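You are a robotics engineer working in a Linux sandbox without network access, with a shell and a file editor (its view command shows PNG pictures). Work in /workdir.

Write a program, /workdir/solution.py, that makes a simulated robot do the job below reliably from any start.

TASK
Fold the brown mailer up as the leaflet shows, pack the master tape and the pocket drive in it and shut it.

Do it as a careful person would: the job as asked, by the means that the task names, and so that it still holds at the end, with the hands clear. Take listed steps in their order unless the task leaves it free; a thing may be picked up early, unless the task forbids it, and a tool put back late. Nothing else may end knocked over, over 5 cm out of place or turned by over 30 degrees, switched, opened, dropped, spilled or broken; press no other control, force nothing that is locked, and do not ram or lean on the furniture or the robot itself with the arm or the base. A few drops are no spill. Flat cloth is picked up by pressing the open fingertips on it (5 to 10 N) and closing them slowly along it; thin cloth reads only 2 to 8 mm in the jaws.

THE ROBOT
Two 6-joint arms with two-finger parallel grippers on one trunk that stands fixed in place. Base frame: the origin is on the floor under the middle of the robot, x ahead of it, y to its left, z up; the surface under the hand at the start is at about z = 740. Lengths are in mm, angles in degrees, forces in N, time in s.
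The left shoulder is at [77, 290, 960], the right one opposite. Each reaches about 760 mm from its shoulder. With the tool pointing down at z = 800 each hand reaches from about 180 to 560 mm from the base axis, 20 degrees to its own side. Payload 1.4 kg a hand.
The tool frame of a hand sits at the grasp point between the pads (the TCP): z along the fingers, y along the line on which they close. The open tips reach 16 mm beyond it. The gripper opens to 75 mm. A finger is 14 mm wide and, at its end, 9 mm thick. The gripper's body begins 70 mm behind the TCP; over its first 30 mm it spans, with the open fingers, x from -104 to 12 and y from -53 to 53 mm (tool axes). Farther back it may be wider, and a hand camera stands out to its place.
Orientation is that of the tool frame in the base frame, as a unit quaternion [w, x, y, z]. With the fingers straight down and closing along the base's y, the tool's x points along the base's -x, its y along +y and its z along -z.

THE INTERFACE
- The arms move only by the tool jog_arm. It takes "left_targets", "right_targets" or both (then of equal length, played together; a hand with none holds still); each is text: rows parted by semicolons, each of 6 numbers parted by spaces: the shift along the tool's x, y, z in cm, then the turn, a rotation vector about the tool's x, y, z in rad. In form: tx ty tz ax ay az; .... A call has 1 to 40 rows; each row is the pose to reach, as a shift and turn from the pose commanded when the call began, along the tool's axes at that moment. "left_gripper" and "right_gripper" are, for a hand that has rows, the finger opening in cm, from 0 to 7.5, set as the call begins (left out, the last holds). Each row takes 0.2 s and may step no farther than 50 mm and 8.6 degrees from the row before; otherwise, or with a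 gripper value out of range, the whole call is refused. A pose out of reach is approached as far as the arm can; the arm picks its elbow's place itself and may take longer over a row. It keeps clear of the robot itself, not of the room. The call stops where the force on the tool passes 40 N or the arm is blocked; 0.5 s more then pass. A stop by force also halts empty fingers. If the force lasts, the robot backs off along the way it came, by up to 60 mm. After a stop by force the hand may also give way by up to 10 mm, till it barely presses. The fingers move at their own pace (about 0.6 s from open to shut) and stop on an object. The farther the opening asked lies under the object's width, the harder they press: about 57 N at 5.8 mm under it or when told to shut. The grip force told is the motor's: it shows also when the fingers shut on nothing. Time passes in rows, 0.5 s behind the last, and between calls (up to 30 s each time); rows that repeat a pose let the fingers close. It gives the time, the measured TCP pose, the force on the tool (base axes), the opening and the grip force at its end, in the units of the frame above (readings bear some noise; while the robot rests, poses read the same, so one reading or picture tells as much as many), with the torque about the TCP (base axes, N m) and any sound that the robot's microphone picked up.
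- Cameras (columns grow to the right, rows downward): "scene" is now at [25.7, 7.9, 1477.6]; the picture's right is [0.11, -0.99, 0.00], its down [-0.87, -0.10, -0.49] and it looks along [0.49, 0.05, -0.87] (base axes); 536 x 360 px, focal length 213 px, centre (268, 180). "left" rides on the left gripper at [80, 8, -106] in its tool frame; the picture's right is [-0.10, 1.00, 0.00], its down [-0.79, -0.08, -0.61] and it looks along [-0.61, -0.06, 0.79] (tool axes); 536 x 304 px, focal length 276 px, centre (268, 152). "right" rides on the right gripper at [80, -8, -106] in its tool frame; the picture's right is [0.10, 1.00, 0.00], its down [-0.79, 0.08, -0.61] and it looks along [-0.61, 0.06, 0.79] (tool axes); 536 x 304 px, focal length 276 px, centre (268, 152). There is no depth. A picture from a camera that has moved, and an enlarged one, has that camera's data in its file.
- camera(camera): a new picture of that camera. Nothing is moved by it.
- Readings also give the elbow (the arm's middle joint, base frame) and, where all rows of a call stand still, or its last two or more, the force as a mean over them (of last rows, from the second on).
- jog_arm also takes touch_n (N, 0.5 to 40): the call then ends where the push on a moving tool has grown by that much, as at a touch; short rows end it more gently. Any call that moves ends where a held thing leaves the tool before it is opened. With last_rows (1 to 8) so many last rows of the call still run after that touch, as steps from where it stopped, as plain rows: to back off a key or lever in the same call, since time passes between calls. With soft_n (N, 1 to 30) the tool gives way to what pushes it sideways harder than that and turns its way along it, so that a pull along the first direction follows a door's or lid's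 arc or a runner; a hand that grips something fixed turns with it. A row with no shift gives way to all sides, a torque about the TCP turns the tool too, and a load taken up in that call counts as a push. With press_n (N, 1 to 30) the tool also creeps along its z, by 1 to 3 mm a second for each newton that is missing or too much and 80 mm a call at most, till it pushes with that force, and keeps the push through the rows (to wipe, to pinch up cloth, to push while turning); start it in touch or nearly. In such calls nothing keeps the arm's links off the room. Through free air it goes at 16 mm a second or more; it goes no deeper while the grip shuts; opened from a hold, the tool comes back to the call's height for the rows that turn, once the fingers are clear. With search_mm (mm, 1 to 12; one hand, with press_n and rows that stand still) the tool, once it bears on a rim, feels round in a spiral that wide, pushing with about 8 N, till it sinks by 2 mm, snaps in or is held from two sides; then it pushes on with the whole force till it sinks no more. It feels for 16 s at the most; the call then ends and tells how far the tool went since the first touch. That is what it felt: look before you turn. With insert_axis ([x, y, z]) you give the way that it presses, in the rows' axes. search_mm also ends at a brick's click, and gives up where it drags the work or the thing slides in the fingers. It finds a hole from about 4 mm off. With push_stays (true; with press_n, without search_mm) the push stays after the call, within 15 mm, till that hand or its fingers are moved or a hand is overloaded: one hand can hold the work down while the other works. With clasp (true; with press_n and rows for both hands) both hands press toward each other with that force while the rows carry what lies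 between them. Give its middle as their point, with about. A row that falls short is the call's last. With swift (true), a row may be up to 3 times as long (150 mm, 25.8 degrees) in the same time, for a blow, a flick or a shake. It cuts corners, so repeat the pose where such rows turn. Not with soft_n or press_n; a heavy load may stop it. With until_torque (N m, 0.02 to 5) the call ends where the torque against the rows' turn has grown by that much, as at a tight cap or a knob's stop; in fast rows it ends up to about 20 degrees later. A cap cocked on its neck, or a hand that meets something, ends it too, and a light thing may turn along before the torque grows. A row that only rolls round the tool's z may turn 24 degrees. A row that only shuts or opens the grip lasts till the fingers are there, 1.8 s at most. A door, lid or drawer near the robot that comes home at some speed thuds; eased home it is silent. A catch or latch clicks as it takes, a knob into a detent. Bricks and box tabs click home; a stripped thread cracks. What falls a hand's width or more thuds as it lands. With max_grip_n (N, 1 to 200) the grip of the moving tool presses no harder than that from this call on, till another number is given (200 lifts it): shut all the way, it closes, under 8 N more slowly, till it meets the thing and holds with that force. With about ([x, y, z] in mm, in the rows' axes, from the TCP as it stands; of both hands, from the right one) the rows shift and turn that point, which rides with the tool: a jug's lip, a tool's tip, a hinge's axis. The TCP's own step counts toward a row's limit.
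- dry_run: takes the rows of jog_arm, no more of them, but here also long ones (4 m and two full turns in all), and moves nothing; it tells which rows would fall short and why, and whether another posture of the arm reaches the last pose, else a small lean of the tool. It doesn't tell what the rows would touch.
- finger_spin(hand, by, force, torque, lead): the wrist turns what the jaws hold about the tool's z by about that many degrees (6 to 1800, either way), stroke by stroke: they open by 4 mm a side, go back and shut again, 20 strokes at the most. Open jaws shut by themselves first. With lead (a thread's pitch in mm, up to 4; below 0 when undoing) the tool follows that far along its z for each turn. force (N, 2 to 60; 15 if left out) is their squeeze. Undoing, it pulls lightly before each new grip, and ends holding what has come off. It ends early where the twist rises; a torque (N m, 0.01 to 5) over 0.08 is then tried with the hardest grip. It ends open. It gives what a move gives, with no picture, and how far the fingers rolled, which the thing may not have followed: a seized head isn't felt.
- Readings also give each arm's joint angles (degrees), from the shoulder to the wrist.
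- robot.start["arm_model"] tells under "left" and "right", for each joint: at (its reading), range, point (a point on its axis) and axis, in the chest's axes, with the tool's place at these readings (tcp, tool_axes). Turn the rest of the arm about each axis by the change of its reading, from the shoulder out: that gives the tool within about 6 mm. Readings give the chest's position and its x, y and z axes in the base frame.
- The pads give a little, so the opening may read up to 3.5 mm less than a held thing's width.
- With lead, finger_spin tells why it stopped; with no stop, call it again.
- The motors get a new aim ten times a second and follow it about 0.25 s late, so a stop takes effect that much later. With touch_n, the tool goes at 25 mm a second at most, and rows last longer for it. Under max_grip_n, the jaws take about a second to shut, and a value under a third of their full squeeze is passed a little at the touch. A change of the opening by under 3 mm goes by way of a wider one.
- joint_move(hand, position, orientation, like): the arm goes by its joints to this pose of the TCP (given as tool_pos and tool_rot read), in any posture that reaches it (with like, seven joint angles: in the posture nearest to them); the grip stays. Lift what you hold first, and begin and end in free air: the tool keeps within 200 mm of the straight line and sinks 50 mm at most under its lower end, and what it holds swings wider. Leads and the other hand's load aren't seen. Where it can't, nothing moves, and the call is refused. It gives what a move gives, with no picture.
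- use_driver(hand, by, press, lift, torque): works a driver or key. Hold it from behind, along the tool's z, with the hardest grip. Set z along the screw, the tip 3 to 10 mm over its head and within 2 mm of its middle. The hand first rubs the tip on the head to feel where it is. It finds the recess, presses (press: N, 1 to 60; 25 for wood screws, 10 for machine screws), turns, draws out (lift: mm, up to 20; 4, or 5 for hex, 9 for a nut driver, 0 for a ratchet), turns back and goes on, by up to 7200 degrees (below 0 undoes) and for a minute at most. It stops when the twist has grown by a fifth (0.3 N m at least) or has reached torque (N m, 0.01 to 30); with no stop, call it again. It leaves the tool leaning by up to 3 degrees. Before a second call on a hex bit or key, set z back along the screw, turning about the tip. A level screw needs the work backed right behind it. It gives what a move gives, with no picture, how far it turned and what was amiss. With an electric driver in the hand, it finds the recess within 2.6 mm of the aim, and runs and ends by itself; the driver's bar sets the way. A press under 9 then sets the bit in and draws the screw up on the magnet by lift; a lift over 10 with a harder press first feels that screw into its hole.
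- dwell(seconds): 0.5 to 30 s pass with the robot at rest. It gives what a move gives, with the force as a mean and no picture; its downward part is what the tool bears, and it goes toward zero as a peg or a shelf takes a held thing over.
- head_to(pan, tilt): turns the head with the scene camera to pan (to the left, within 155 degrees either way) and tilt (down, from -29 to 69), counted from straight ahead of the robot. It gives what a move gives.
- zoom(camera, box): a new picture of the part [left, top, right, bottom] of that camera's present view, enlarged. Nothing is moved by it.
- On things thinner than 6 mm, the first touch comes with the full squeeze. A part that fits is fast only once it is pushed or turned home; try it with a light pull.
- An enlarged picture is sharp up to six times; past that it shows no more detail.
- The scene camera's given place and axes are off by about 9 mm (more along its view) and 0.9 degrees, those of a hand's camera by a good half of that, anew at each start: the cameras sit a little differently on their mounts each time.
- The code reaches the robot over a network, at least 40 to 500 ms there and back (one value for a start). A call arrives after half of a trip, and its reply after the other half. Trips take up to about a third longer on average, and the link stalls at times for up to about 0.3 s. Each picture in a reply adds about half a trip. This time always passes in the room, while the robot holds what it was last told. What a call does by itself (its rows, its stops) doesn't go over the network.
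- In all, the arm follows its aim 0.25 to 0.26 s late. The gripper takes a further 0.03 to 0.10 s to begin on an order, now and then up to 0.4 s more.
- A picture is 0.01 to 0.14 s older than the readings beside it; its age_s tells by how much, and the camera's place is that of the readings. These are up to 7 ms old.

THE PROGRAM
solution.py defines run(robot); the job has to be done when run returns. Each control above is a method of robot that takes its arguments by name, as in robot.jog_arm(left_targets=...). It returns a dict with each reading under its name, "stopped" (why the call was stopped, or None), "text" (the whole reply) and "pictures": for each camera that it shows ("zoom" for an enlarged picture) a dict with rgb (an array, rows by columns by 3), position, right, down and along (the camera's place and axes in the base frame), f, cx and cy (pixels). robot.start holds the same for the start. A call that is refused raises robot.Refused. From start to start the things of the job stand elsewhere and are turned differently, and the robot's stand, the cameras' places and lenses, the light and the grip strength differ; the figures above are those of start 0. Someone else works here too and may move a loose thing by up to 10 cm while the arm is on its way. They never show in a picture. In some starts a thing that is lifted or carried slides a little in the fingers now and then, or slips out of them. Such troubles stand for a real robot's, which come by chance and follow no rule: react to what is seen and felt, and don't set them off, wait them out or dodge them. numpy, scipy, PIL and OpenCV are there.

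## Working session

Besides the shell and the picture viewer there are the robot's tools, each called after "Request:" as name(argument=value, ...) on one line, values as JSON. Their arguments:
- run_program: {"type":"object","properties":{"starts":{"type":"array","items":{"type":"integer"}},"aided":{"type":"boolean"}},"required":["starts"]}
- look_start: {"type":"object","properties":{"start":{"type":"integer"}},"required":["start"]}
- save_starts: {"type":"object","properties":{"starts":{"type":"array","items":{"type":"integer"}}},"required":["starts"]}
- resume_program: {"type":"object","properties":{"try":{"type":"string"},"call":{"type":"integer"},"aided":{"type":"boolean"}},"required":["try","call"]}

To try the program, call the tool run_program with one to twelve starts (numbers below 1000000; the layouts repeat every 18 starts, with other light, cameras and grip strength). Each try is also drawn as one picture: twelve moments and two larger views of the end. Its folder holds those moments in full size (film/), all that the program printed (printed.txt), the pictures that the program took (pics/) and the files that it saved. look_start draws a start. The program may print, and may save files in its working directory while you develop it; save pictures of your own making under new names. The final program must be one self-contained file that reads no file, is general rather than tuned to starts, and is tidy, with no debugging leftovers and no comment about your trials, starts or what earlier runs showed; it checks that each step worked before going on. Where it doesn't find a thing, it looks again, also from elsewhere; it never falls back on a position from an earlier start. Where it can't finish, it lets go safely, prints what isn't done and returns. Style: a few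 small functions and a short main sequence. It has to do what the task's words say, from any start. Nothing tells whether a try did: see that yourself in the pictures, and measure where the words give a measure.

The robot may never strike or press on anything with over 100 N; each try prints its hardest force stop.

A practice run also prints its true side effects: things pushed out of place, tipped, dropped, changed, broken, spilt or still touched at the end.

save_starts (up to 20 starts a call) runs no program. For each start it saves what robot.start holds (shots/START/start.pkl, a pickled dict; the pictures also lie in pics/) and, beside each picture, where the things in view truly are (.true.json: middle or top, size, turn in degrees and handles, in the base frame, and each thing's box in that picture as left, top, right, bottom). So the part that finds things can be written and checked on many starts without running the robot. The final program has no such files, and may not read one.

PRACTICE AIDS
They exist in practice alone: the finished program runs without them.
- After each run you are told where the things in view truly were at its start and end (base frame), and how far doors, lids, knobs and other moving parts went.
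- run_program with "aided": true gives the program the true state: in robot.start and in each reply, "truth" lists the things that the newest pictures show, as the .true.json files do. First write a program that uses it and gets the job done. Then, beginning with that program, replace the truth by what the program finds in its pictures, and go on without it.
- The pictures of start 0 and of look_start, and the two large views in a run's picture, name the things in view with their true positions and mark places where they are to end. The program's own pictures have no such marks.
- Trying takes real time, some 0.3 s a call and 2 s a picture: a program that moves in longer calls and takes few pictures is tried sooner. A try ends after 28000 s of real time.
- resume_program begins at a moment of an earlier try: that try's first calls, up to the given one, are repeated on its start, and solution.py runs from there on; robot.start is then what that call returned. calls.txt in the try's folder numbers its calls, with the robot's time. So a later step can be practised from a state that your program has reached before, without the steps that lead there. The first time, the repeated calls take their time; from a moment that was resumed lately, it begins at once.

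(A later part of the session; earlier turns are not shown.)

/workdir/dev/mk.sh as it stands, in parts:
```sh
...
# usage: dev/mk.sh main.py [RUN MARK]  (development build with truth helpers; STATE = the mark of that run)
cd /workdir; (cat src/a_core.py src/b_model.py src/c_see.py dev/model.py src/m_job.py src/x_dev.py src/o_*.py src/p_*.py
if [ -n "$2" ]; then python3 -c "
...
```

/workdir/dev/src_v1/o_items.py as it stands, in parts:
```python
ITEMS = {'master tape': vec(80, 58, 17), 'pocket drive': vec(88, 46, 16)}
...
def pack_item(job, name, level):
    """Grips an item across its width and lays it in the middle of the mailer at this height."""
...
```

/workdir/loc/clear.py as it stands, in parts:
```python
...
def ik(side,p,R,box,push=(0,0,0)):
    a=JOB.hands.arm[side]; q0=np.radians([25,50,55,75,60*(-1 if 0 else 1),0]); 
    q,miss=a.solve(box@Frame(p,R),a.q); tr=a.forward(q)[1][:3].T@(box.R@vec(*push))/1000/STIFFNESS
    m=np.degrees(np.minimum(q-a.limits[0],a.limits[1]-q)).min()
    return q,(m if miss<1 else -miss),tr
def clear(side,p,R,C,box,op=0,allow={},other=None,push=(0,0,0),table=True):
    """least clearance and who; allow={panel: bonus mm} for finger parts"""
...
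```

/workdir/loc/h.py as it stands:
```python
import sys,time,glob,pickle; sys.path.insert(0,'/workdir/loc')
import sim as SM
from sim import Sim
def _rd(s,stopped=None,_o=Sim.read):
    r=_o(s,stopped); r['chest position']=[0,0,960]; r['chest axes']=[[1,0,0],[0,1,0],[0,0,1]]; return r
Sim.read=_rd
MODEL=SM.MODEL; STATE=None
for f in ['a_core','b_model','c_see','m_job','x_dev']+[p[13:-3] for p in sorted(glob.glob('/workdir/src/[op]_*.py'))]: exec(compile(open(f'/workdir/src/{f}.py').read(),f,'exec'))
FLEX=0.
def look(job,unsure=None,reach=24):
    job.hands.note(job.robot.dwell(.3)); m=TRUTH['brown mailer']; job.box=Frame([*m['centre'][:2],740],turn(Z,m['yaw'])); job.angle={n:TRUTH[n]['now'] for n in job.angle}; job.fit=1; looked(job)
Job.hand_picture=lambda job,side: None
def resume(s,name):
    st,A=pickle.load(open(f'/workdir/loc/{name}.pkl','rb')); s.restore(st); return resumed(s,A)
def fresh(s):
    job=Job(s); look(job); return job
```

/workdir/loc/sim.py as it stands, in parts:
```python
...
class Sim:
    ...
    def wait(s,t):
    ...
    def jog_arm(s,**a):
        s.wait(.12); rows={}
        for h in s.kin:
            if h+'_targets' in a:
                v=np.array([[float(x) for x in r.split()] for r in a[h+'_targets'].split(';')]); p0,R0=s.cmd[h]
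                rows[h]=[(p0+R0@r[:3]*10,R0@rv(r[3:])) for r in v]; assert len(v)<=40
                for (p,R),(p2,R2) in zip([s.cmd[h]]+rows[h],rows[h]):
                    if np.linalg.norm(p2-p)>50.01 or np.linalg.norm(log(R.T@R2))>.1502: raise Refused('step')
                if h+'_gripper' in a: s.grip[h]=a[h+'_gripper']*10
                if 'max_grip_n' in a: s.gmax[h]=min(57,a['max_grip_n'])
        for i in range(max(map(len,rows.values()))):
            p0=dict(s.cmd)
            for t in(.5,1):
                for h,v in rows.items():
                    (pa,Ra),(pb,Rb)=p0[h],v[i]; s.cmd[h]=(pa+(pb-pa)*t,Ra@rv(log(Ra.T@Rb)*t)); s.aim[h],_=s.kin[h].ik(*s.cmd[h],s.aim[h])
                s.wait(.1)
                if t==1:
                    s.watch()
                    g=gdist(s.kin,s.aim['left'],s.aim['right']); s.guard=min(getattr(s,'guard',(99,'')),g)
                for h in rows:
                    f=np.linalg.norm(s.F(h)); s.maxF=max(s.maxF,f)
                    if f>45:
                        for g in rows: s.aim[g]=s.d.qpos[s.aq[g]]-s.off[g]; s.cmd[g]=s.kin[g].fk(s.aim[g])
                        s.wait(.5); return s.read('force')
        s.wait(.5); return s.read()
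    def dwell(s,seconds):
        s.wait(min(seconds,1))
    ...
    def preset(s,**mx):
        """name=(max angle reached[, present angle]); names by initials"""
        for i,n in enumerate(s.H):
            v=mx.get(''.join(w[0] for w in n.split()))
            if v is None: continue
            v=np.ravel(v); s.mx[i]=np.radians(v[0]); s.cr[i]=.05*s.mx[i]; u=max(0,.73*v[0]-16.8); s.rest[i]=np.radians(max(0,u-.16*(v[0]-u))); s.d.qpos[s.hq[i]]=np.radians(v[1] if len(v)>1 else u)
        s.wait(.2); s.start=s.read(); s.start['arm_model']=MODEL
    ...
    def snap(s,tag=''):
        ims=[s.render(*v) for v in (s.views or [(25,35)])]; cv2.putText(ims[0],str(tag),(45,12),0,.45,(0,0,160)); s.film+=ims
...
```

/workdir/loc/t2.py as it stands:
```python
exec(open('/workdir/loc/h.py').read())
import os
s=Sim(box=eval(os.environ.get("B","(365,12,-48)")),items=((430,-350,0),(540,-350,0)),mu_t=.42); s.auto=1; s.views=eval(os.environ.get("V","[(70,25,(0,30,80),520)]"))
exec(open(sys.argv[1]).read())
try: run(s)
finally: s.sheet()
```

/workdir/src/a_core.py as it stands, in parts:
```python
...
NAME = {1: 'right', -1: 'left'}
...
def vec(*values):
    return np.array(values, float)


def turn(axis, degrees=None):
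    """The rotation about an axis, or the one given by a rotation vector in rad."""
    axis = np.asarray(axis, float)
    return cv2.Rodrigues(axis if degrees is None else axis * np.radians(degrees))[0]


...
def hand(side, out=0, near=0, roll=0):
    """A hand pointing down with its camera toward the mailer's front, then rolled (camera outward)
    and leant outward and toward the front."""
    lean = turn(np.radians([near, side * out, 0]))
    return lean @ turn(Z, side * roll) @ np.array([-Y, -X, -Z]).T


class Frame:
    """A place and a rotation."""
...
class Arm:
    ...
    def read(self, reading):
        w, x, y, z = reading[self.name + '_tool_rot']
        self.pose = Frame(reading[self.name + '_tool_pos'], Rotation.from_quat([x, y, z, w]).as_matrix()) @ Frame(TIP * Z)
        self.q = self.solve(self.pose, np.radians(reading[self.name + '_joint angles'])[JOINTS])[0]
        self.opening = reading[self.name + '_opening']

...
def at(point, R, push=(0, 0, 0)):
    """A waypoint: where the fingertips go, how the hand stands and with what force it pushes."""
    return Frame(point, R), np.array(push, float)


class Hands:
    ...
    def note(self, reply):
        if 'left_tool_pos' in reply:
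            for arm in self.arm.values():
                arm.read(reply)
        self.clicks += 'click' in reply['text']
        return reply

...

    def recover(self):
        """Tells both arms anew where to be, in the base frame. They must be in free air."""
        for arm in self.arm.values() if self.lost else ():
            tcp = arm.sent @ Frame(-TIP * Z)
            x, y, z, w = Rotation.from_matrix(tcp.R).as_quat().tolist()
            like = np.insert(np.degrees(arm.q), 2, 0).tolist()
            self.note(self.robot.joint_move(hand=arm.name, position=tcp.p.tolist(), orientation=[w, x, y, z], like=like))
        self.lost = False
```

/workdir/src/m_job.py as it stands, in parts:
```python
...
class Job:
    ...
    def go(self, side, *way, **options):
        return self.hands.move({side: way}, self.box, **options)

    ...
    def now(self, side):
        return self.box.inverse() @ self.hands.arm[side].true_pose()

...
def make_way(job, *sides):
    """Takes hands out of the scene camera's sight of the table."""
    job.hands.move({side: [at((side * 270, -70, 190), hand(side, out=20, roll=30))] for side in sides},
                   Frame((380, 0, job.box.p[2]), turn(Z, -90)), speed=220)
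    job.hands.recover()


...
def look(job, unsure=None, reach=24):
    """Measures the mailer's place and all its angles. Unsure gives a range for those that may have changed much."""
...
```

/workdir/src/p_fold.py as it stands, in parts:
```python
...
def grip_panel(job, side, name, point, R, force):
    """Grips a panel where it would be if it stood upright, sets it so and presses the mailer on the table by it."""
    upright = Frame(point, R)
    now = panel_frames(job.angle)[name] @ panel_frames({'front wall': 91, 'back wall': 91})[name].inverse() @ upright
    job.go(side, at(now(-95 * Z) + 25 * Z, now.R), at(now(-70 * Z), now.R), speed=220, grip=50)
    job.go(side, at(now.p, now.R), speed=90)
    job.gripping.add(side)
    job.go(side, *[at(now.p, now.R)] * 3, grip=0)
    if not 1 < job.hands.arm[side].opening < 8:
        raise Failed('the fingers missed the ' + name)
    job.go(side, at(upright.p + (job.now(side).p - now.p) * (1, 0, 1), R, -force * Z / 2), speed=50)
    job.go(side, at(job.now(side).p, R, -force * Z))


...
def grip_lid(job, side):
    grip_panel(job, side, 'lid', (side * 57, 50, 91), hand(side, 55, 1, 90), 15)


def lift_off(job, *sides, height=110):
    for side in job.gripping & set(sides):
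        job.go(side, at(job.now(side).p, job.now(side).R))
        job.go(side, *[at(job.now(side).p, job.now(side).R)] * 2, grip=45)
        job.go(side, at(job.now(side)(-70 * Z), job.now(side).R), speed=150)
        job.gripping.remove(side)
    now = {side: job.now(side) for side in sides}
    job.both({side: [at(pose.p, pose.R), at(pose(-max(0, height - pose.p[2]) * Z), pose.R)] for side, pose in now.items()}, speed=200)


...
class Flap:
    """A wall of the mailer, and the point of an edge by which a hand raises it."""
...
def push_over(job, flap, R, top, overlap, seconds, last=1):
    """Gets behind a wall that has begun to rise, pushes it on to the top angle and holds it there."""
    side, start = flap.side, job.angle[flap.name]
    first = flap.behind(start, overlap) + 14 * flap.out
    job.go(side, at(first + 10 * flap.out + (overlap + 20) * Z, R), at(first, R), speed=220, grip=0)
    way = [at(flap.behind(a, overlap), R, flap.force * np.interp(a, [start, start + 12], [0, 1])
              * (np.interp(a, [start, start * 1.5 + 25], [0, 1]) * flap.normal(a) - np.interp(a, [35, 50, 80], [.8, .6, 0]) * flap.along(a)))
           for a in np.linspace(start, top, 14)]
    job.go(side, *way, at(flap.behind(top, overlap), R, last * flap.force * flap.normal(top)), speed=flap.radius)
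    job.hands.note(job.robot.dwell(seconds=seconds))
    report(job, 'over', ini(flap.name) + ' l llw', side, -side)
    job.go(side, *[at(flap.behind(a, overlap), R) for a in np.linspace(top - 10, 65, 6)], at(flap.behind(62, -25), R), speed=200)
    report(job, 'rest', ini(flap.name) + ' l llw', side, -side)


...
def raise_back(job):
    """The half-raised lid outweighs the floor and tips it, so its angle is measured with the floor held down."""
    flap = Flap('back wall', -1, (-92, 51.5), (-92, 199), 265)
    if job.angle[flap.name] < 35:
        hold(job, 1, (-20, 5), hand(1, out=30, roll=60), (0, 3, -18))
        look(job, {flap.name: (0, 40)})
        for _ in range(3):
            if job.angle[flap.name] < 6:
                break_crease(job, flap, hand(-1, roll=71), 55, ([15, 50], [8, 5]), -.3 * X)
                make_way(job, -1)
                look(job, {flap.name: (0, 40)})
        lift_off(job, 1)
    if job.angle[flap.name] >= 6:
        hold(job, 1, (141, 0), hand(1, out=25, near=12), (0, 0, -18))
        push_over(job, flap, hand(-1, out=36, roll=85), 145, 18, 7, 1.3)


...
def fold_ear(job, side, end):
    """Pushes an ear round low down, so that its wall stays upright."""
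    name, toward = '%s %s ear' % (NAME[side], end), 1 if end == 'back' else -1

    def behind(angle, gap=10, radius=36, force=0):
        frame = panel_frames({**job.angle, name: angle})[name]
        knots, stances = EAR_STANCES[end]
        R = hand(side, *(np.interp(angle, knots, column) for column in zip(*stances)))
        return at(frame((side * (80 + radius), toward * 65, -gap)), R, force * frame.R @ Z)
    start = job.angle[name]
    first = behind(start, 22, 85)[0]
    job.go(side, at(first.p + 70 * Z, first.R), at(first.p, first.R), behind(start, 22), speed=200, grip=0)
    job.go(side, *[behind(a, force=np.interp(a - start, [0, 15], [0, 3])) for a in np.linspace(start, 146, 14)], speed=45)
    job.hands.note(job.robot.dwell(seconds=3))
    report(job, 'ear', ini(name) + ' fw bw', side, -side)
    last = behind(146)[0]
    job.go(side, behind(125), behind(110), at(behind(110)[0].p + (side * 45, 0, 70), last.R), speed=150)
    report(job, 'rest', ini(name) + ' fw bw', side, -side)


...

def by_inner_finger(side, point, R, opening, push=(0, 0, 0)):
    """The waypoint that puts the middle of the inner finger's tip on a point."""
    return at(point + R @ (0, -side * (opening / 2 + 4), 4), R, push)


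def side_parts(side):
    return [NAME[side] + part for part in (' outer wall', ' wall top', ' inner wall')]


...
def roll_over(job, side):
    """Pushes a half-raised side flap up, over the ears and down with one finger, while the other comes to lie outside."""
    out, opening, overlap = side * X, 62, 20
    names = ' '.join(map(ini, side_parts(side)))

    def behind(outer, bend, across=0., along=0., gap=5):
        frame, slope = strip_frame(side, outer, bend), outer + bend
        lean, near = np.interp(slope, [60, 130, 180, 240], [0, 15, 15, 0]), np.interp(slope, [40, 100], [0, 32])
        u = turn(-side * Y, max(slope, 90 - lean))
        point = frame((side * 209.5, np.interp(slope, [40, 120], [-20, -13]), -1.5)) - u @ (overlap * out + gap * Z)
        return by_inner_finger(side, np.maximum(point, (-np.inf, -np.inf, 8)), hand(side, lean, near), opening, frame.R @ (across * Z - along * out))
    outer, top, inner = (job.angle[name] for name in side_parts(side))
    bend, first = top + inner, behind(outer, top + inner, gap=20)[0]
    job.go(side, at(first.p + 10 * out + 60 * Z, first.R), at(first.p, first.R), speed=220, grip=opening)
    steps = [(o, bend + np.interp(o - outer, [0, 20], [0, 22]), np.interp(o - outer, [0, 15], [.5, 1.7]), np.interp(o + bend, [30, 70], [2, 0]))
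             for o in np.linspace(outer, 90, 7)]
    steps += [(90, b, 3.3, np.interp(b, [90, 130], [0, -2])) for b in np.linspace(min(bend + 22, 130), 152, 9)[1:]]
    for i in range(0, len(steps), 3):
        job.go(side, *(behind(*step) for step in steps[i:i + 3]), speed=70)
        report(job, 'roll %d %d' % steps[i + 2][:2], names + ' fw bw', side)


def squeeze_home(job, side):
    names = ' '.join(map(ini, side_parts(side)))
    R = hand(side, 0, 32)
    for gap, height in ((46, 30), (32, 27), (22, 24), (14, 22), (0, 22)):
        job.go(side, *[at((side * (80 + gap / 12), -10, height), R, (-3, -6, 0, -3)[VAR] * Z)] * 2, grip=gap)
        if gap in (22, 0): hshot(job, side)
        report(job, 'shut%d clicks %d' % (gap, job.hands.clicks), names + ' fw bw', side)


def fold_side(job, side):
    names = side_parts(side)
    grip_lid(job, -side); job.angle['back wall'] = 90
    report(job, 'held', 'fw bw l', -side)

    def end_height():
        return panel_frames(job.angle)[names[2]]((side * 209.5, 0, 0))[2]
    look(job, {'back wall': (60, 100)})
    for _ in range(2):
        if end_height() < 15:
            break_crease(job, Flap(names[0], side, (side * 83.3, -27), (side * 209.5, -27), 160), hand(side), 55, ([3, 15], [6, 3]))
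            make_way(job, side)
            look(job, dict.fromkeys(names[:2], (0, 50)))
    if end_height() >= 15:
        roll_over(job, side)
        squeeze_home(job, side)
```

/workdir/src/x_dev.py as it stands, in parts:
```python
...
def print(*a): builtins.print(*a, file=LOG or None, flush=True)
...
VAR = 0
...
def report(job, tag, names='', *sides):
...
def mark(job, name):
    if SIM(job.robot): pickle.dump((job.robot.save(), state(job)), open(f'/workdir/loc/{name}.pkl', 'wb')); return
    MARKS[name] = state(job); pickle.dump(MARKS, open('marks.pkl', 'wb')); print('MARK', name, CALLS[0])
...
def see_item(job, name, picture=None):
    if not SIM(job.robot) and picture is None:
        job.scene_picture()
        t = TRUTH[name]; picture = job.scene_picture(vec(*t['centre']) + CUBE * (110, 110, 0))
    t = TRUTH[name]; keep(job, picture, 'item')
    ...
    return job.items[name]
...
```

```bash
cd /workdir
awk '/MARK earsleft/{exit} /MARK cal/{p=1} p' runs/045_start30/log.txt | cut -c1-190
```

```text
MARK cal 31
VAR 1 /workdir/runs/045_start30
item master tape [363.0, -278.0, 748.0] -73.0 0 False
slid master tape #37 t=82 box [378   2 741] -80/0  R [ 387.9 -106.4   17.4] F [ 1.7 -0.8 -6.4] op 0.0
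item master tape [341.0, -401.0, 748.0] -73.0 0 False
item pocket drive [552.0, -222.0, 748.0] 9.0 0 False
slid pocket drive #46 t=97 box [378   2 741] -80/0  R [412.8  24.2  17.5] F [ 1.6 -1.7 -7.1] op 0.0
item pocket drive [476.0, -400.0, 748.0] 8.0 0 False
dragged   #53 t=110 box [374  17 742] -52/0  R [102.  -26.3   4.8] F [-0.6  2.6 -6.5] op 0.0 L [-126.4   75.8    1.2] F [-0.6 -1.8 -6.1] op 0.1
look      #56 fit 0.97 box [366.5  12.  740.7] -52.2 err [-7.5 -5. ] -0.2 tilt 0 
dragged   #59 t=125 box [367  16 742] -49/0  R [ 72.  -67.8   4.5] F [ 0.5 -1.6 -5.7] op 0.0 L [-107.8   83.     2.9] F [-1.5 -1.9 -4.9] op 0.1
look      #62 fit 0.96 box [359.7  10.4 740.7] -48.5 err [-7.3 -4.6] 0.5 tilt 0 
touch     #68 t=145 box [367  15 741] -49/0 fw=0 R [  27.6 -119.4   -2.5] F [ 0.1  7.1 -2.8] op 0.0 L [ 1.4 20.6  1.7] F [  1.   -3.1 -17.1] op 0.1
lift      #69 t=148 box [368  16 741] -48/0 fw=46 R [  27.7 -100.8   41.5] F [ 0.3  8.2 -1.9] op 0.0 L [ 1.4 21.   1.5] F [  1.   -3.2 -17.1] op 0.1
away      #72 t=157 box [368  16 742] -48/0  LIMIT {'left': (13, [24.0, 66.0, 38.0, 88.0, 61.0, -28.0])}
look      #73 fit 0.96 box [360.2  10.4 740.7] -48.2 err [-7.8 -5.6] -0.2 tilt 0 fw=21(19)
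over      #79 t=182 box [368  16 741] -48/0 fw=146 l=0 llw=0 R [28.5 -8.1 31.4] F [ -0.    5.3 -10.1] op 0.0 L [-8.1 62.1  1.7] F [  1.   -2.3 -14.3] op 0.1
rest      #80 t=185 box [368  16 741] -48/0 fw=86 l=0 llw=0 R [ 26.6 -89.2  77.6] F [ 0.1 -0.4  1.4] op 0.0 L [-8.2 62.1  1.8] F [  1.   -2.3 -14.3] op 0.1
away      #82 t=194 box [368  16 742] -48/0  LIMIT {'left': (106, [20.0, 67.0, 34.0, 88.0, 62.0, -33.0])}
look      #83 fit 0.97 box [360.3  10.6 740.7] -48.2 err [-7.7 -5.4] -0.2 tilt 0 fw=83(86)
MARK front 83
look      #87 fit 0.95 box [360.5  10.5 740.7] -48.1 err [-7.5 -5.5] -0.1 tilt 0 fw=84(86)
touch     #90 t=210 box [368  16 741] -48/0 bw=0 L [-89.4 204.9  -3.8] F [ 2.  -7.  -3.6] op 0.1 R [-17.1   6.5   6.2] F [ -0.2   2.4 -17.9] op 0.0
lift      #91 t=214 box [368  16 741] -48/0 bw=4 L [-85.4 119.5 108.8] F [ 0.  -0.5  0.8] op 0.1 R [-17.1   6.5   6.2] F [ -0.2   2.4 -17.9] op 0.0
look      #94 fit 0.96 box [360.6  10.8 740.7] -48.1 err [-7.4 -5.2] -0.1 tilt 0 fw=84(86)
touch     #97 t=226 box [368  16 741] -48/0 bw=3 L [-89.4 204.9  -3.6] F [ 2.  -6.7 -3.7] op 0.1 R [-16.9   6.3   6.2] F [ -0.2   2.4 -17.9] op 0.0
lift      #98 t=229 box [368  16 741] -48/0 bw=42 L [-89.2 146.9 112.3] F [ 1.5 -5.  -0.7] op 0.1 R [-16.9   6.3   6.2] F [ -0.2   2.4 -17.9] op 0.0
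look      #101 fit 0.90 box [360.8  10.8 740.7] -48.0 err [-7.2 -5.2] -0.0 tilt 0 fw=83(86) bw=9(11)
over      #108 t=258 box [367  15 742] -48/0 bw=12? l=8 llw=34 L [-96.4 -51.6  74.8] F [ 1.9 -0.6 -3.9] op 0.1 R [140.6   1.5   4.2] F [ -0.3  -0.7 -17.6] op 0.0
rest      #109 t=260 box [367  15 742] -48/0 bw=77 l=1 llw=24 L [-94.2 128.2 153.5] F [-0.6 -0.2  1.2] op 0.1 R [140.6   1.5   4.2] F [ -0.3  -0.7 -17.6] op 0.0
away      #111 t=265 box [367  15 742] -48/0 
look      #112 fit 0.97 box [360.2  10.1 740.7] -47.8 err [-6.8 -4.9] 0.2 tilt 0 fw=83(86?) bw=78(77) llw=24(24)
MARK back 112
carried   #118 t=280 box [387  30 742] -90/0  L [-27.2 -49.9  34.3] F [ 0.1 -0.3  0.7] op 2.1
look      #124 fit 0.98 box [380.1  25.2 740.7] -90.0 err [-6.9 -4.8] -0.0 tilt 0 fw=84(86?) bw=74(73?) llw=24(24)
MARK square 124
grip      #129 t=298 box [387  30 742] -90/0 fw=91 L [-50.  -53.4  35.3] F [  0.3   0.9 -15.7] op 2.2
ear       #132 t=311 box [387  30 742] -90/0 rbe=135 fw=91 bw=62 R [60.4 38.2 25.6] F [-3.5  1.5 -1.2] op 0.0 L [-50.4 -53.7  35.3] F [  0.3   0.9 -15.7] op 2.2
rest      #133 t=313 box [387  30 742] -90/0 rbe=77 fw=91 bw=65 R [122.4  18.7  91.8] F [ 0.9 -0.5  1.2] op 0.0 L [-50.4 -53.7  35.3] F [  0.3   0.9 -15.7] op 2.2
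ear       #136 t=327 box [387  30 742] -90/0 rfe=170 fw=91 bw=65 R [ 54.8 -31.2  18.3] F [-2.6 -0.9 -2.2] op 0.0 L [-50.8 -53.7  35.1] F [  0.4   0.9 -15.8] op 2.2
rest      #137 t=328 box [387  30 742] -90/0 rfe=98 fw=91 bw=65 R [121.8 -16.3  87.1] F [ 0.6 -0.4  1.1] op 0.0 L [-50.8 -53.7  35.1] F [  0.4   0.9 -15.8] op 2.2
away      #142 t=337 box [387  30 741] -90/0 
look      #143 fit 0.94 box [379.7  25.4 740.7] -90.2 err [-7.3 -4.6] -0.2 tilt 0 fw=85(86?) bw=65(65?) rfe=98(98?) rbe=77(77?) llw=25(24)
MARK earsright 143
grip      #148 t=349 box [387  31 741] -90/0 fw=91 R [ 50.7 -49.2  35.6] F [  0.   -0.5 -16.4] op 2.6
ear       #151 t=361 box [388  31 742] -90/0 lbe=149 fw=91 bw=67 L [-60.4  45.6  29.6] F [ 2.5  0.7 -1. ] op 0.1 R [ 50.3 -49.2  35.8] F [  0.2  -0.6 -16.3] op 2.6
rest      #152 t=363 box [387  31 742] -90/0 lbe=86 fw=91 bw=67 L [-122.5   21.7   96.9] F [-0.1  0.3  0.4] op 0.1 R [ 50.4 -49.2  35.8] F [  0.2  -0.6 -16.3] op 2.6
ear       #155 t=377 box [387  31 742] -90/0 lfe=170 fw=91 bw=67 L [-54.1 -30.7  19.1] F [ 2.4 -1.1 -2.6] op 0.1 R [ 50.6 -49.5  35.8] F [  0.2  -0.6 -16.4] op 2.6
rest      #156 t=379 box [387  31 742] -90/0 lfe=98 fw=91 bw=67 L [-122.1  -17.7   86.5] F [-0.5 -0.4  1.1] op 0.1 R [ 50.6 -49.5  35.8] F [  0.2  -0.6 -16.4] op 2.6
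away      #161 t=388 box [387  31 741] -90/0 
look      #162 fit 0.95 box [379.9  25.6 740.7] -89.7 err [-7.1 -5.4] 0.3 tilt 0 fw=85(86?) bw=67(67?) rfe=98(97?) rbe=77(77?) lfe=98(98) lbe=86(85) llw=25(24)
```

```bash
cd /workdir; cat loc/clear.py | head -60; cat loc/mk_ears.py; cat loc/a2.py; sed -n 200,260p loc/sim.py | cut -c1-200 | head -30
```

```text
"""Clearance of a hand pose to the mailer's panels, the table, the plate and the other arm."""
exec(open('/workdir/loc/h.py').read())
from sim import finger,handv,PAN,cylv,Kin
from guard import DIRS,gdist
_s=Sim(); JOB=Job(_s); KIN=_s.kin
def sup(V): return (np.float32(V)@DIRS.T)
def cards(angle,skip=()):
    F=panel_frames(angle); out={}
    for n in PAN:
        P=np.concatenate(PAN[n][4]); out[ini(n) if n!='floor' else 'floor']=sup(F[n]([(x,y,z) for x,y in P for z in(-1.5,1.5)])).max(0)
    return out
def hand_parts(side,p,R,op=0):
    T=Frame(p,R)@Frame(-TIP*Z); parts={}
    for f in(1,-1):
        for i,V in enumerate(finger(f)): parts['f%d%s'%(i,'+-'[f<0])]=T(V+[0,f*op/2,0])
    for nm,V in zip(('body','motor','camera','stalk'),handv(-side)): parts[nm]=T(V)
    return parts
def ik(side,p,R,box,push=(0,0,0)):
    a=JOB.hands.arm[side]; q0=np.radians([25,50,55,75,60*(-1 if 0 else 1),0]); 
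    q,miss=a.solve(box@Frame(p,R),a.q); tr=a.forward(q)[1][:3].T@(box.R@vec(*push))/1000/STIFFNESS
    m=np.degrees(np.minimum(q-a.limits[0],a.limits[1]-q)).min()
    return q,(m if miss<1 else -miss),tr
def clear(side,p,R,C,box,op=0,allow={},other=None,push=(0,0,0),table=True):
    """least clearance and who; allow={panel: bonus mm} for finger parts"""
    parts=hand_parts(side,p,R,op); q,m,tr=ik(side,p,R,box,push); res=[(m*2,'ik')]
    J=box.inverse()(JOB.hands.arm[side].links(q)[1]); ax=JOB.hands.arm[side].links(q)[2]@box.R
    parts['j4']=cylv(J[3]-ax[3]*70,J[3]+ax[3]*70,30); parts['j5']=cylv(J[4],J[4]-ax[4]*55*np.sign(ax[4]@(J[5]-J[4])),32); parts['fore']=cylv(J[2],J[3],36)
    plate=sup(box.inverse()(SHOULDER_PLATE)).max(0); names=list(C); M=np.array([C[n] for n in names])
    for k,V in parts.items():
        lo=sup(V).min(0); D=(lo[None]-M).max(1)
        for n,d in zip(names,D): res.append((d+(allow.get(n,0) if k[0]=='f' and k!='fore' else 0)+(allow.get(n+'0',0) if k[:2]=='f0' else 0),k+'/'+n))
        if k[0]!='f' or k[1]!='0': res.append((V[:,2].min(),k+'/table'))
        if k[0]!='f' or k=='fore': res.append(((lo-plate).max(),k+'/plate'))
    if other is not None:
        g=gdist(KIN,*((other,q+tr) if side>0 else (q+tr,other))); res.append((g[0]-15,'guard '+g[1]))
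    res.sort(); return res
def best(side,p,C,box,outs,nears,rolls,n=3,**k):
    L=[(clear(side,p,hand(side,o,ne,r),C,box,**k)[:2],(o,ne,r)) for o in outs for ne in nears for r in rolls]
    L.sort(key=lambda x:-x[0][0][0]); return '; '.join('%s %.0f %s'%(s,c[0][0],c[0][1]) for c,s in L[:n])
def show(res,n=3): return ', '.join('%.0f %s'%r for r in res[:n])
BOX=Frame((375,0,740),turn(Z,-90))
def run(s):
    s.preset(fw=(140,75),bw=(134,69),rfe=160,lfe=160,rbe=130,lbe=130,llw=55); s.wait(1)
    job=fresh(s); make_way(job,1,-1); look(job); mark(job,'ears'); s.snap()
def run(s):
    job=resume(s,'ears'); s.auto=0; s.preset(row=45,rwt=25,riw=20,fw=(146,86)); look(job)
    w=s.wait
    def wait(t):
        w(t); a=s.angles(); b,R=s.box()
        if int(s.d.time*10)%4==0: print('%.1f'%s.d.time,b, 'tilt',np.degrees(R[2,:2]),'fw %.0f bw %.0f l %.0f row %.0f'%(a['front wall'],a['back wall'],a['lid'],a['right outer wall']),{k[0][-12:]+'|'+k[1][-12:]:v for k,v in s.contacts(1).items() if 'left finger' not in k[0]+k[1]})
    s.wait=wait
    grip_lid(job,-1); job.angle['back wall']=90
    try:
        global report; r=report
        def report(*a): raise Failed
        roll_over(job,1)
    except Failed: s.snap()
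        s.wait(.2); s.start=s.read(); s.start['arm_model']=MODEL
    def render(s,az,el,at=(0,0,50),span=380,W=400,Hh=300):
        """az 0: seen from the box's front"""
        o,B=s.box(); yaw=np.arctan2(B[1,0],B[0,0]); B=rot((0,0,1),yaw); a,e=np.radians([az,el])
        f=B@[-np.sin(a)*np.cos(e),np.cos(a)*np.cos(e),-np.sin(e)]; r=B@[np.cos(a),np.sin(a),0]; dn=np.cross(f,r); c=o+B@at; k=W/span
        im=np.full((Hh,W,3),(200,215,205),np.uint8); zb=np.full((Hh,W),1e9,'f'); ids=np.zeros((Hh,W),np.int32); n=0; light=np.array([-.3,.45,.85])
        for name,V in s.meshes.items():
            if name not in s.faces:
                h=ConvexHull(V); F={}
                for sx,eq in zip(h.simplices,h.equations): F.setdefault(tuple(eq.round(2)),set()).update(sx)
                s.faces[name]=[(np.array(e[:3]),np.array(list(ix))) for e,ix in F.items()]
            g=s.m.geom(name); b=s.d.body(int(g.bodyid[0])); R=b.xmat.reshape(3,3); P=V@R.T+b.xpos*1000-c; U=np.c_[P@r*k+W/2,P@dn*k+Hh/2]; D=P@f
            for fi,(nr,ix) in enumerate(s.faces[name]):
                nw=R@nr; n+=1
                if nw@f>-.02: continue
                u=U[ix]; x0,y0=np.maximum(np.floor(u.min(0)).astype(int),0); x1,y1=np.minimum(np.ceil(u.max(0)).astype(int)+1,[W,Hh])
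                if x1<=x0 or y1<=y0: continue
                mk=np.zeros((y1-y0,x1-x0),np.uint8); cv2.fillConvexPoly(mk,cv2.convexHull(((u-[x0,y0])*16).astype(np.int32)),1,8,4)
                yy,xx=np.mgrid[y0:y1,x0:x1]; z=np.clip(D[ix[0]]-((xx-u[0,0])*(nw@r)+(yy-u[0,1])*(nw@dn))/k/(nw@f),D[ix].min(),D[ix].max())
                w=(mk>0)&(z<zb[y0:y1,x0:x1]); zb[y0:y1,x0:x1][w]=z[w]; ids[y0:y1,x0:x1][w]=b.id
                col=g.rgba[2::-1]*(.62+.38*(nw@light))*255
                if name.split('#')[0] in PAN and nr[2]<-.5: col=col*[.8,.8,.9]
                im[y0:y1,x0:x1][w]=np.clip(col,0,255)
        ed=np.zeros((Hh,W),bool); ed[1:]|=ids[1:]!=ids[:-1]; ed[:,1:]|=ids[:,1:]!=ids[:,:-1]; im[ed]=im[ed]//2
        cv2.putText(im,'%.1f'%s.d.time,(2,12),0,.4,(0,0,0)); return im
    def snap(s,tag=''):
        ims=[s.render(*v) for v in (s.views or [(25,35)])]; cv2.putText(ims[0],str(tag),(45,12),0,.45,(0,0,160)); s.film+=ims
    def sheet(s,cols=4,path=None):
        F=s.film+[s.film[0]*0]*(-len(s.film)%cols); cv2.imwrite(path or _d+'/../pics/s.png',np.vstack([np.hstack(F[i:i+cols]) for i in range(0,len(F),cols)])); s.film=[]
```

```bash
cd /workdir; cat > loc/c3.py <<'E'
exec(open('/workdir/loc/clear.py').read())
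for bx in ((380,22),(360,0)):
  BOX=Frame((*bx,740),turn(Z,-90)); print('box',bx)
  for side in (1,-1):
    for roll in (90,-90):
      for out in (45,55,65,75,85):
        s=''
        for near in (0,12):
          L=[]
          for p in ((150,95,125),(112,90,110),(85,40,110),(45,45,110)):
            q,m,tr=ik(side,vec(*p)*(side,1,1),hand(side,out,near,roll),BOX); L.append(round(m))
          s+=' near %d %s q %s'%(near,L,np.degrees(q).round().astype(int))
        print(side,roll,out,s)
E
python3 loc/c3.py
```

```text
box (380, 22)
1 90 45  near 0 [40, 44, 46, 48] q [ 26  30 100  26  51 -55] near 12 [47, 49, 53, 56] q [ 29  22 115   7  58 -51]
1 90 55  near 0 [33, 34, 36, 38] q [ 23  29 108  15  41 -54] near 12 [36, 39, 42, 46] q [ 25  22 122  -6  49 -48]
1 90 65  near 0 [23, 24, 26, 29] q [ 20  30 114   0  31 -50] near 12 [25, 28, 32, 37] q [ 22  25 127 -23  39 -43]
1 90 75  near 0 [13, 14, 16, 20] q [ 17  33 120 -21  23 -40] near 12 [15, 19, 23, 29] q [ 19  31 132 -45  31 -34]
1 90 85  near 0 [3, 4, 8, 14] q [ 15  41 126 -59  16 -18] near 12 [6, 11, 14, 12] q [ 17  41 134 -75  25 -17]
1 -90 45  near 0 [25, 18, 11, 3] q [ 18  34 109  20  48 114] near 12 [19, 11, 4, -9] q [ 19  28 123  -2  53 118]
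1 -90 55  near 0 [28, 19, 11, 1] q [ 16  37 113   9  38 116] near 12 [19, 10, 2, -20] q [ 17  33 126 -15  44 118]
1 -90 65  near 0 [23, 19, 8, -13] q [ 14  42 117  -6  29 118] near 12 [17, 5, -13, -44] q [ 15  40 128 -32  35 118]
1 -90 75  near 0 [13, 13, -2, -56] q [ 14  48 120 -29  20 118] near 12 [10, -22, -57, -87] q [ 15  50 128 -56  27 118]
1 -90 85  near 0 [3, -24, -107, -152] q [ 14  62 118 -70  15 118] near 12 [-72, -124, -145, -159] q [ 14  64 122 -85  23 118]
-1 90 45  near 0 [33, 41, 44, 46] q [ 20  27 104  30  48 -62] near 12 [40, 47, 49, 52] q [ 23  19 119   9  55 -57]
-1 90 55  near 0 [28, 33, 34, 36] q [ 17  27 109  21  38 -63] near 12 [33, 36, 38, 42] q [ 19  20 124  -2  44 -55]
-1 90 65  near 0 [21, 23, 23, 26] q [ 13  29 114  11  28 -61] near 12 [23, 25, 28, 32] q [ 15  23 129 -16  34 -51]
-1 90 75  near 0 [9, 12, 13, 16] q [ 11  31 119  -5  18 -54] near 12 [12, 14, 17, 23] q [ 12  28 134 -37  25 -41]
-1 90 85  near 0 [-43, 3, 3, 7] q [  9  38 127 -44  10 -30] near 12 [2, 5, 9, 15] q [ 10  40 136 -72  18 -21]
-1 -90 45  near 0 [34, 26, 20, 12] q [ 11  33 110  25  46 106] near 12 [28, 20, 13, 5] q [ 12  27 124   3  50 112]
-1 -90 55  near 0 [33, 30, 22, 12] q [  9  37 113  18  36 106] near 12 [30, 20, 13, 3] q [ 10  32 127  -8  40 114]
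-1 -90 65  near 0 [24, 23, 23, 10] q [  8  41 115   8  26 108] near 12 [22, 19, 10, -8] q [  8  38 128 -22  30 118]
-1 -90 75  near 0 [15, 13, 13, 2] q [  7  47 117  -9  17 116] near 12 [12, 13, 0, -52] q [  8  47 129 -45  22 118]
-1 -90 85  near 0 [-41, 3, 3, -98] q [  7  57 121 -53   9 118] near 12 [2, -57, -108, -142] q [  8  63 125 -82  16 118]
box (360, 0)
1 90 45  near 0 [38, 44, 46, 47] q [ 25  25 108  25  50 -57] near 12 [45, 48, 48, 52] q [ 27  17 122   6  57 -52]
1 90 55  near 0 [33, 34, 35, 38] q [ 21  24 114  15  40 -57] near 12 [35, 37, 41, 45] q [ 23  18 128  -7  47 -50]
1 90 65  near 0 [23, 23, 25, 28] q [ 17  26 120   1  30 -53] near 12 [24, 27, 30, 35] q [ 20  21 134 -23  38 -46]
1 90 75  near 0 [13, 13, 15, 18] q [ 15  29 126 -19  21 -45] near 12 [13, 17, 21, 26] q [ 16  27 138 -45  29 -36]
1 90 85  near 0 [-38, 3, 6, 11] q [ 13  38 132 -58  14 -21] near 12 [3, 8, 13, 9] q [ 14  39 140 -78  23 -18]
1 -90 45  near 0 [30, 22, 15, 6] q [ 15  30 116  19  47 111] near 12 [23, 15, 8, 0] q [ 17  24 129  -2  52 117]
1 -90 55  near 0 [33, 24, 16, 5] q [ 13  34 119   9  37 112] near 12 [24, 15, 7, -9] q [ 14  30 132 -15  42 118]
1 -90 65  near 0 [23, 23, 15, 1] q [ 12  39 122  -4  27 116] near 12 [22, 12, 2, -31] q [ 13  37 134 -32  33 118]
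1 -90 75  near 0 [13, 13, 10, -34] q [ 11  45 125 -26  19 118] near 12 [12, 2, -35, -75] q [ 12  48 134 -56  25 118]
1 -90 85  near 0 [5, 3, -59, -136] q [ 11  60 125 -69  12 118] near 12 [1, -100, -132, -149] q [ 12  63 128 -88  20 118]
-1 90 45  near 0 [38, 44, 46, 47] q [ 24  25 108  25  50 -57] near 12 [45, 48, 48, 52] q [ 27  17 122   6  57 -52]
-1 90 55  near 0 [33, 34, 35, 38] q [ 21  24 114  15  40 -57] near 12 [35, 37, 41, 45] q [ 23  18 128  -7  47 -50]
-1 90 65  near 0 [23, 23, 25, 28] q [ 17  26 120   1  30 -53] near 12 [24, 27, 30, 35] q [ 19  21 134 -23  38 -46]
-1 90 75  near 0 [13, 13, 15, 18] q [ 15  29 126 -19  21 -45] near 12 [13, 17, 21, 26] q [ 16  27 138 -45  29 -36]
-1 90 85  near 0 [-38, 3, 5, 11] q [ 13  38 132 -58  14 -21] near 12 [3, 8, 13, 9] q [ 14  39 140 -78  23 -18]
-1 -90 45  near 0 [30, 22, 15, 6] q [ 15  30 116  19  47 111] near 12 [23, 15, 8, 0] q [ 17  24 129  -2  52 117]
-1 -90 55  near 0 [33, 24, 16, 5] q [ 13  34 119   9  37 112] near 12 [24, 15, 7, -9] q [ 14  30 132 -15  42 118]
-1 -90 65  near 0 [23, 23, 15, 1] q [ 12  39 122  -4  27 116] near 12 [22, 12, 2, -31] q [ 13  37 134 -32  33 118]
-1 -90 75  near 0 [13, 12, 10, -34] q [ 11  45 125 -26  19 118] near 12 [12, 2, -35, -75] q [ 12  48 134 -56  25 118]
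-1 -90 85  near 0 [5, 3, -58, -136] q [ 11  60 125 -69  12 118] near 12 [1, -100, -132, -149] q [ 12  63 128 -88  20 118]
```

```bash
cd /workdir; python3 - <<'E'
p='src/a_core.py'; s=open(p).read()
s=s.replace('''    def recover(self):''','''    def grip(self, side, opening):
        """Opens or shuts the fingers while the hand stands still, and gives the opening that they come to."""
        self.note(self.robot.jog_arm(**{NAME[side] + '_targets': '0 0 0 0 0 0', NAME[side] + '_gripper': opening / 10}))
        return self.arm[side].opening

    def dwell(self, seconds):
        self.note(self.robot.dwell(seconds=seconds))

    def recover(self):''')
open(p,'w').write(s)
p='src/p_fold.py'; s=open(p).read()
s=s.replace('''    job.go(side, *[at(now.p, now.R)] * 3, grip=0)
    if not 1 < job.hands.arm[side].opening < 8:''','''    if not 1 < job.hands.grip(side, 0) < 8:''')
s=s.replace("job.go(side, *[at(job.now(side).p, job.now(side).R)] * 2, grip=45)","job.hands.grip(side, 45)")
s=s.replace("job.hands.note(job.robot.dwell(seconds=seconds))","job.hands.dwell(seconds)").replace("job.hands.note(job.robot.dwell(seconds=3))","job.hands.dwell(3)")
s=s.replace("hand(side, 55, 1, 90), 15)","hand(side, 55, -2, 90), 15)")
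s=s.replace("""        push_over(job, flap, hand(-1, out=36, roll=85), 145, 18, 7, 1.3)""","""        push_over(job, Flap(flap.name, -1, (-84, 51.5), (-84, 201), 265), hand(-1, out=36, roll=85), 145, 18, 7, 1.3)""")
a=s.index('def squeeze_home'); b=s.index('def fold_side')
s=s[:a]+'''def latch(job, side):
    """Squeezes the double wall shut, then strokes the inner wall down with a light grip till its tab clicks into the slot."""
    names = ' '.join(map(ini, side_parts(side))) + ' fw bw'
    R, clicks = hand(side, 0, 32), job.hands.clicks
    job.go(side, *[at((side * 84, -10, 26), R, -6 * Z)] * 2, grip=46)
    job.go(side, at((side * 79, -10, job.now(side).p[2]), R))
    report(job, 'deep', names, side)
    for opening, force in (9, 14), (8.5, 18), (9.3, 14), (8, 24), (8.7, 20):
        if job.hands.grip(side, 0) > 11:
            report(job, 'jam', names, side)
            job.go(side, at(job.now(side).p, R, 4 * Z), at(job.now(side).p, R))
        report(job, 'shut', names, side)
        if job.hands.clicks == clicks:
            job.hands.grip(side, 15)
            job.go(side, at((side * 80, -10, 40), R))
            job.hands.grip(side, opening)
            report(job, 'light', names, side)
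            job.go(side, at((side * 80, -10, 30), R, -force * Z), speed=30)
            report(job, 'stroke', names, side)
            job.go(side, at(job.now(side).p, R))
        if job.hands.clicks > clicks:
            return True
    return False


def flatten_wing(job):
    """Pushes back the wing by which the back wall was raised, as it would stand in the side flap's way."""
    R = hand(-1, 35, 10, 90)
    job.go(-1, at((-135, 5, 150), R), at((-108, 12, 118), R), speed=200, grip=0)
    job.go(-1, at((-108, 60, 118), R, 2.5 * Y), speed=60)
    report(job, 'flatten', 'llw l bw', -1)
    job.go(-1, at((-108, 25, 118), R), at((-150, 5, 140), R), speed=150)
    report(job, 'flat', 'llw l bw', -1)


'''+s[b:]
s=s.replace("""    look(job, {'back wall': (60, 100)})
""","""    look(job, {'back wall': (60, 100)})
    if side < 0 and VAR % 2:
        flatten_wing(job)
""").replace("        squeeze_home(job, side)\n","        return latch(job, side)\n").replace("names + ' fw bw', side)\n\n\ndef latch","names + ' fw bw l llw', side)\n\n\ndef latch")
s=s.replace("by_inner_finger","by_finger").replace('''"""The waypoint that puts the middle of the inner finger's tip on a point."""''','''"""The waypoint that puts the middle of one finger's tip on a point: the inner finger, or the front one if the hand is rolled."""''')
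open(p,'w').write(s)
E
cat > loc/a1.py <<'E'
def run(s):
    global VAR; VAR=1
    job=resume(s,'ears'); s.auto=0; s.preset(row=45,rwt=25,riw=20,low=45,lwt=25,liw=20,fw=(146,86),llw=34); look(job)
    for side in NAME:
        print(fold_side(job,side)); job.hands.grip(side,40); lift_off(job,side,-side); make_way(job,side,-side); look(job); s.snap()
    mark(job,'tray')
    for name, level in zip(ITEMS, (3, 20)):
        see_item(job, name); pack_item(job, name, level); make_way(job, 1); look(job); s.snap()
    mark(job,'packed')
E
V="[(25,25,(0,20,80),560)]" python3 loc/t2.py loc/a1.py | sed 's/NEAR.*//' | cut -c1-230
```

```text
look      #6 fit 1.00 box [380.  22. 740.] -90.0 err [0. 0.] 0.0 tilt 0 fw=86(86) bw=69(69) rfe=100(100) rbe=78(78) row=15(15) lfe=100(100) lbe=78(78) llw=8(8) low=15(15)Traceback (most recent call last):
  File "/workdir/loc/t2.py", line 5, in <module>
    try: run(s)
         ~~~^^^
  File "<string>", line 5, in run
  File "p_fold", line 249, in fold_side
  File "p_fold", line 29, in grip_lid
  File "p_fold", line 19, in grip_panel
Failed: the fingers missed the lid

During handling of the above exception, another exception occurred:

Traceback (most recent call last):
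  File "/workdir/loc/t2.py", line 6, in <module>
    finally: s.sheet()
             ~~~~~~~^^
  File "/workdir/loc/sim.py", line 228, in sheet
    F=s.film+[s.film[0]*0]*(-len(s.film)%cols); cv2.imwrite(path or _d+'/../pics/s.png',np.vstack([np.hstack(F[i:i+cols]) for i in range(0,len(F),cols)])); s.film=[]
              ~~~~~~^^^
IndexError: list index out of range
```

```bash
cd /workdir; sed -i "s/        s.wait(.5); return s.read()\n    def dwell/X/" loc/sim.py; python3 - <<'E'
p='loc/sim.py'; s=open(p).read()
s=s.replace("        s.wait(.5); return s.read()\n    def dwell","        s.wait(1.1 if '0 0 0 0 0 0' in map(str,a.values()) else .5); return s.read()\n    def dwell")
s=s.replace("        F=s.film+[s.film[0]*0]","        if not s.film: s.snap()\n        F=s.film+[s.film[0]*0]")
open(p,'w').write(s)
E
V="[(25,25,(0,20,80),560)]" python3 loc/t2.py loc/a1.py | sed 's/NEAR.*//' | cut -c1-230
```

```text
look      #6 fit 1.00 box [380.  22. 740.] -90.0 err [0. 0.] 0.0 tilt 0 fw=86(86) bw=69(69) rfe=100(100) rbe=78(78) row=15(15) lfe=100(100) lbe=78(78) llw=8(8) low=15(15)Traceback (most recent call last):
  File "/workdir/loc/t2.py", line 5, in <module>
    try: run(s)
         ~~~^^^
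  File "<string>", line 5, in run
  File "p_fold", line 249, in fold_side
  File "p_fold", line 29, in grip_lid
  File "p_fold", line 19, in grip_panel
Failed: the fingers missed the lid
```

```bash
cd /workdir; cat > loc/a2.py <<'E'
def run(s):
    job=resume(s,'ears'); s.auto=0; s.preset(row=45,rwt=25,riw=20,low=45,lwt=25,liw=20,fw=(146,86),llw=34); look(job)
    try: grip_lid(job,-1)
    except Failed: s.showc=1; report(job,'x','bw l llw',-1); s.snap(); s.wait(1); report(job,'x','bw l llw',-1); print(s.opening('left'))
E
V="[(25,25,(0,20,80),560)]" python3 loc/t2.py loc/a2.py | cut -c1-430; grep -n "0 0 0 0 0 0" loc/sim.py | cut -c1-150
```

```text
look      #6 fit 1.00 box [380.  22. 740.] -90.0 err [0. 0.] 0.0 tilt 0 fw=86(86) bw=69(69) rfe=100(100) rbe=78(78) row=15(15) lfe=100(100) lbe=78(78) llw=8(8) low=15(15)
x         #9 t=14 box [358 -20 742] -85/0 bw=71 l=0 llw=7 L [-59.8  85.   83.9] F [ 0.5  0.  -0.4] op -0.0 LIMIT {'left': (8, [5.0, 62.0, 47.0, 88.0, 33.0, -84.0])} NEAR L.f|llw C 
x         #9 t=14 box [358 -20 742] -85/0 bw=71 l=0 llw=7 L [-59.8  85.   83.9] F [ 0.5  0.  -0.4] op -0.0 C 
-0.01780743153321595
176:        s.wait(1.1 if '0 0 0 0 0 0' in map(str,a.values()) else .5); return s.read()
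```

```bash
cd /workdir; python3 - <<'E'
p='src/p_fold.py'; s=open(p).read()
s=s.replace("""    job.go(side, at(now(-95 * Z) + 25 * Z, now.R), at(now(-70 * Z), now.R), speed=220, grip=50)
    job.go(side, at(now.p, now.R), speed=90)""","""    job.go(side, at(now(-95 * Z), now.R), speed=220, grip=56)
    job.go(side, at(now.p, now.R), speed=120)""")
open(p,'w').write(s)
E
V="[(25,25,(0,20,80),560)]" python3 loc/t2.py loc/a1.py | sed 's/NEAR.*//' | cut -c1-230
```

```text
look      #6 fit 1.00 box [380.  22. 740.] -90.0 err [0. 0.] 0.0 tilt 0 fw=86(86) bw=69(69) rfe=100(100) rbe=78(78) row=15(15) lfe=100(100) lbe=78(78) llw=8(8) low=15(15)Traceback (most recent call last):
  File "/workdir/loc/t2.py", line 5, in <module>
    try: run(s)
         ~~~^^^
  File "<string>", line 5, in run
  File "p_fold", line 249, in fold_side
  File "p_fold", line 29, in grip_lid
  File "p_fold", line 19, in grip_panel
Failed: the fingers missed the lid
```

```bash
cd /workdir; cat > loc/a2.py <<'E'
def run(s):
    job=resume(s,'ears'); s.auto=0; s.preset(row=45,rwt=25,riw=20,low=45,lwt=25,liw=20,fw=(146,86),llw=34); look(job); s.filmdt=.4
    try: grip_lid(job,-1)
    except Failed: s.showc=1; report(job,'x','bw l llw',-1)
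E
V="[(-20,50,(-50,20,80),560)]" python3 loc/t2.py loc/a2.py | cut -c1-430
```

```text
look      #6 fit 1.00 box [380.  22. 740.] -90.0 err [0. 0.] 0.0 tilt 0 fw=86(86) bw=69(69) rfe=100(100) rbe=78(78) row=15(15) lfe=100(100) lbe=78(78) llw=8(8) low=15(15)
x         #9 t=13 box [350 -44 742] -91/0 bw=70 l=0 llw=6 L [-59.   84.8  84.5] F [ 0.4  0.1 -0.4] op -0.0 LIMIT {'left': (11, [5.0, 62.0, 47.0, 88.0, 33.0, -84.0])} NEAR L.f|llw C 
```

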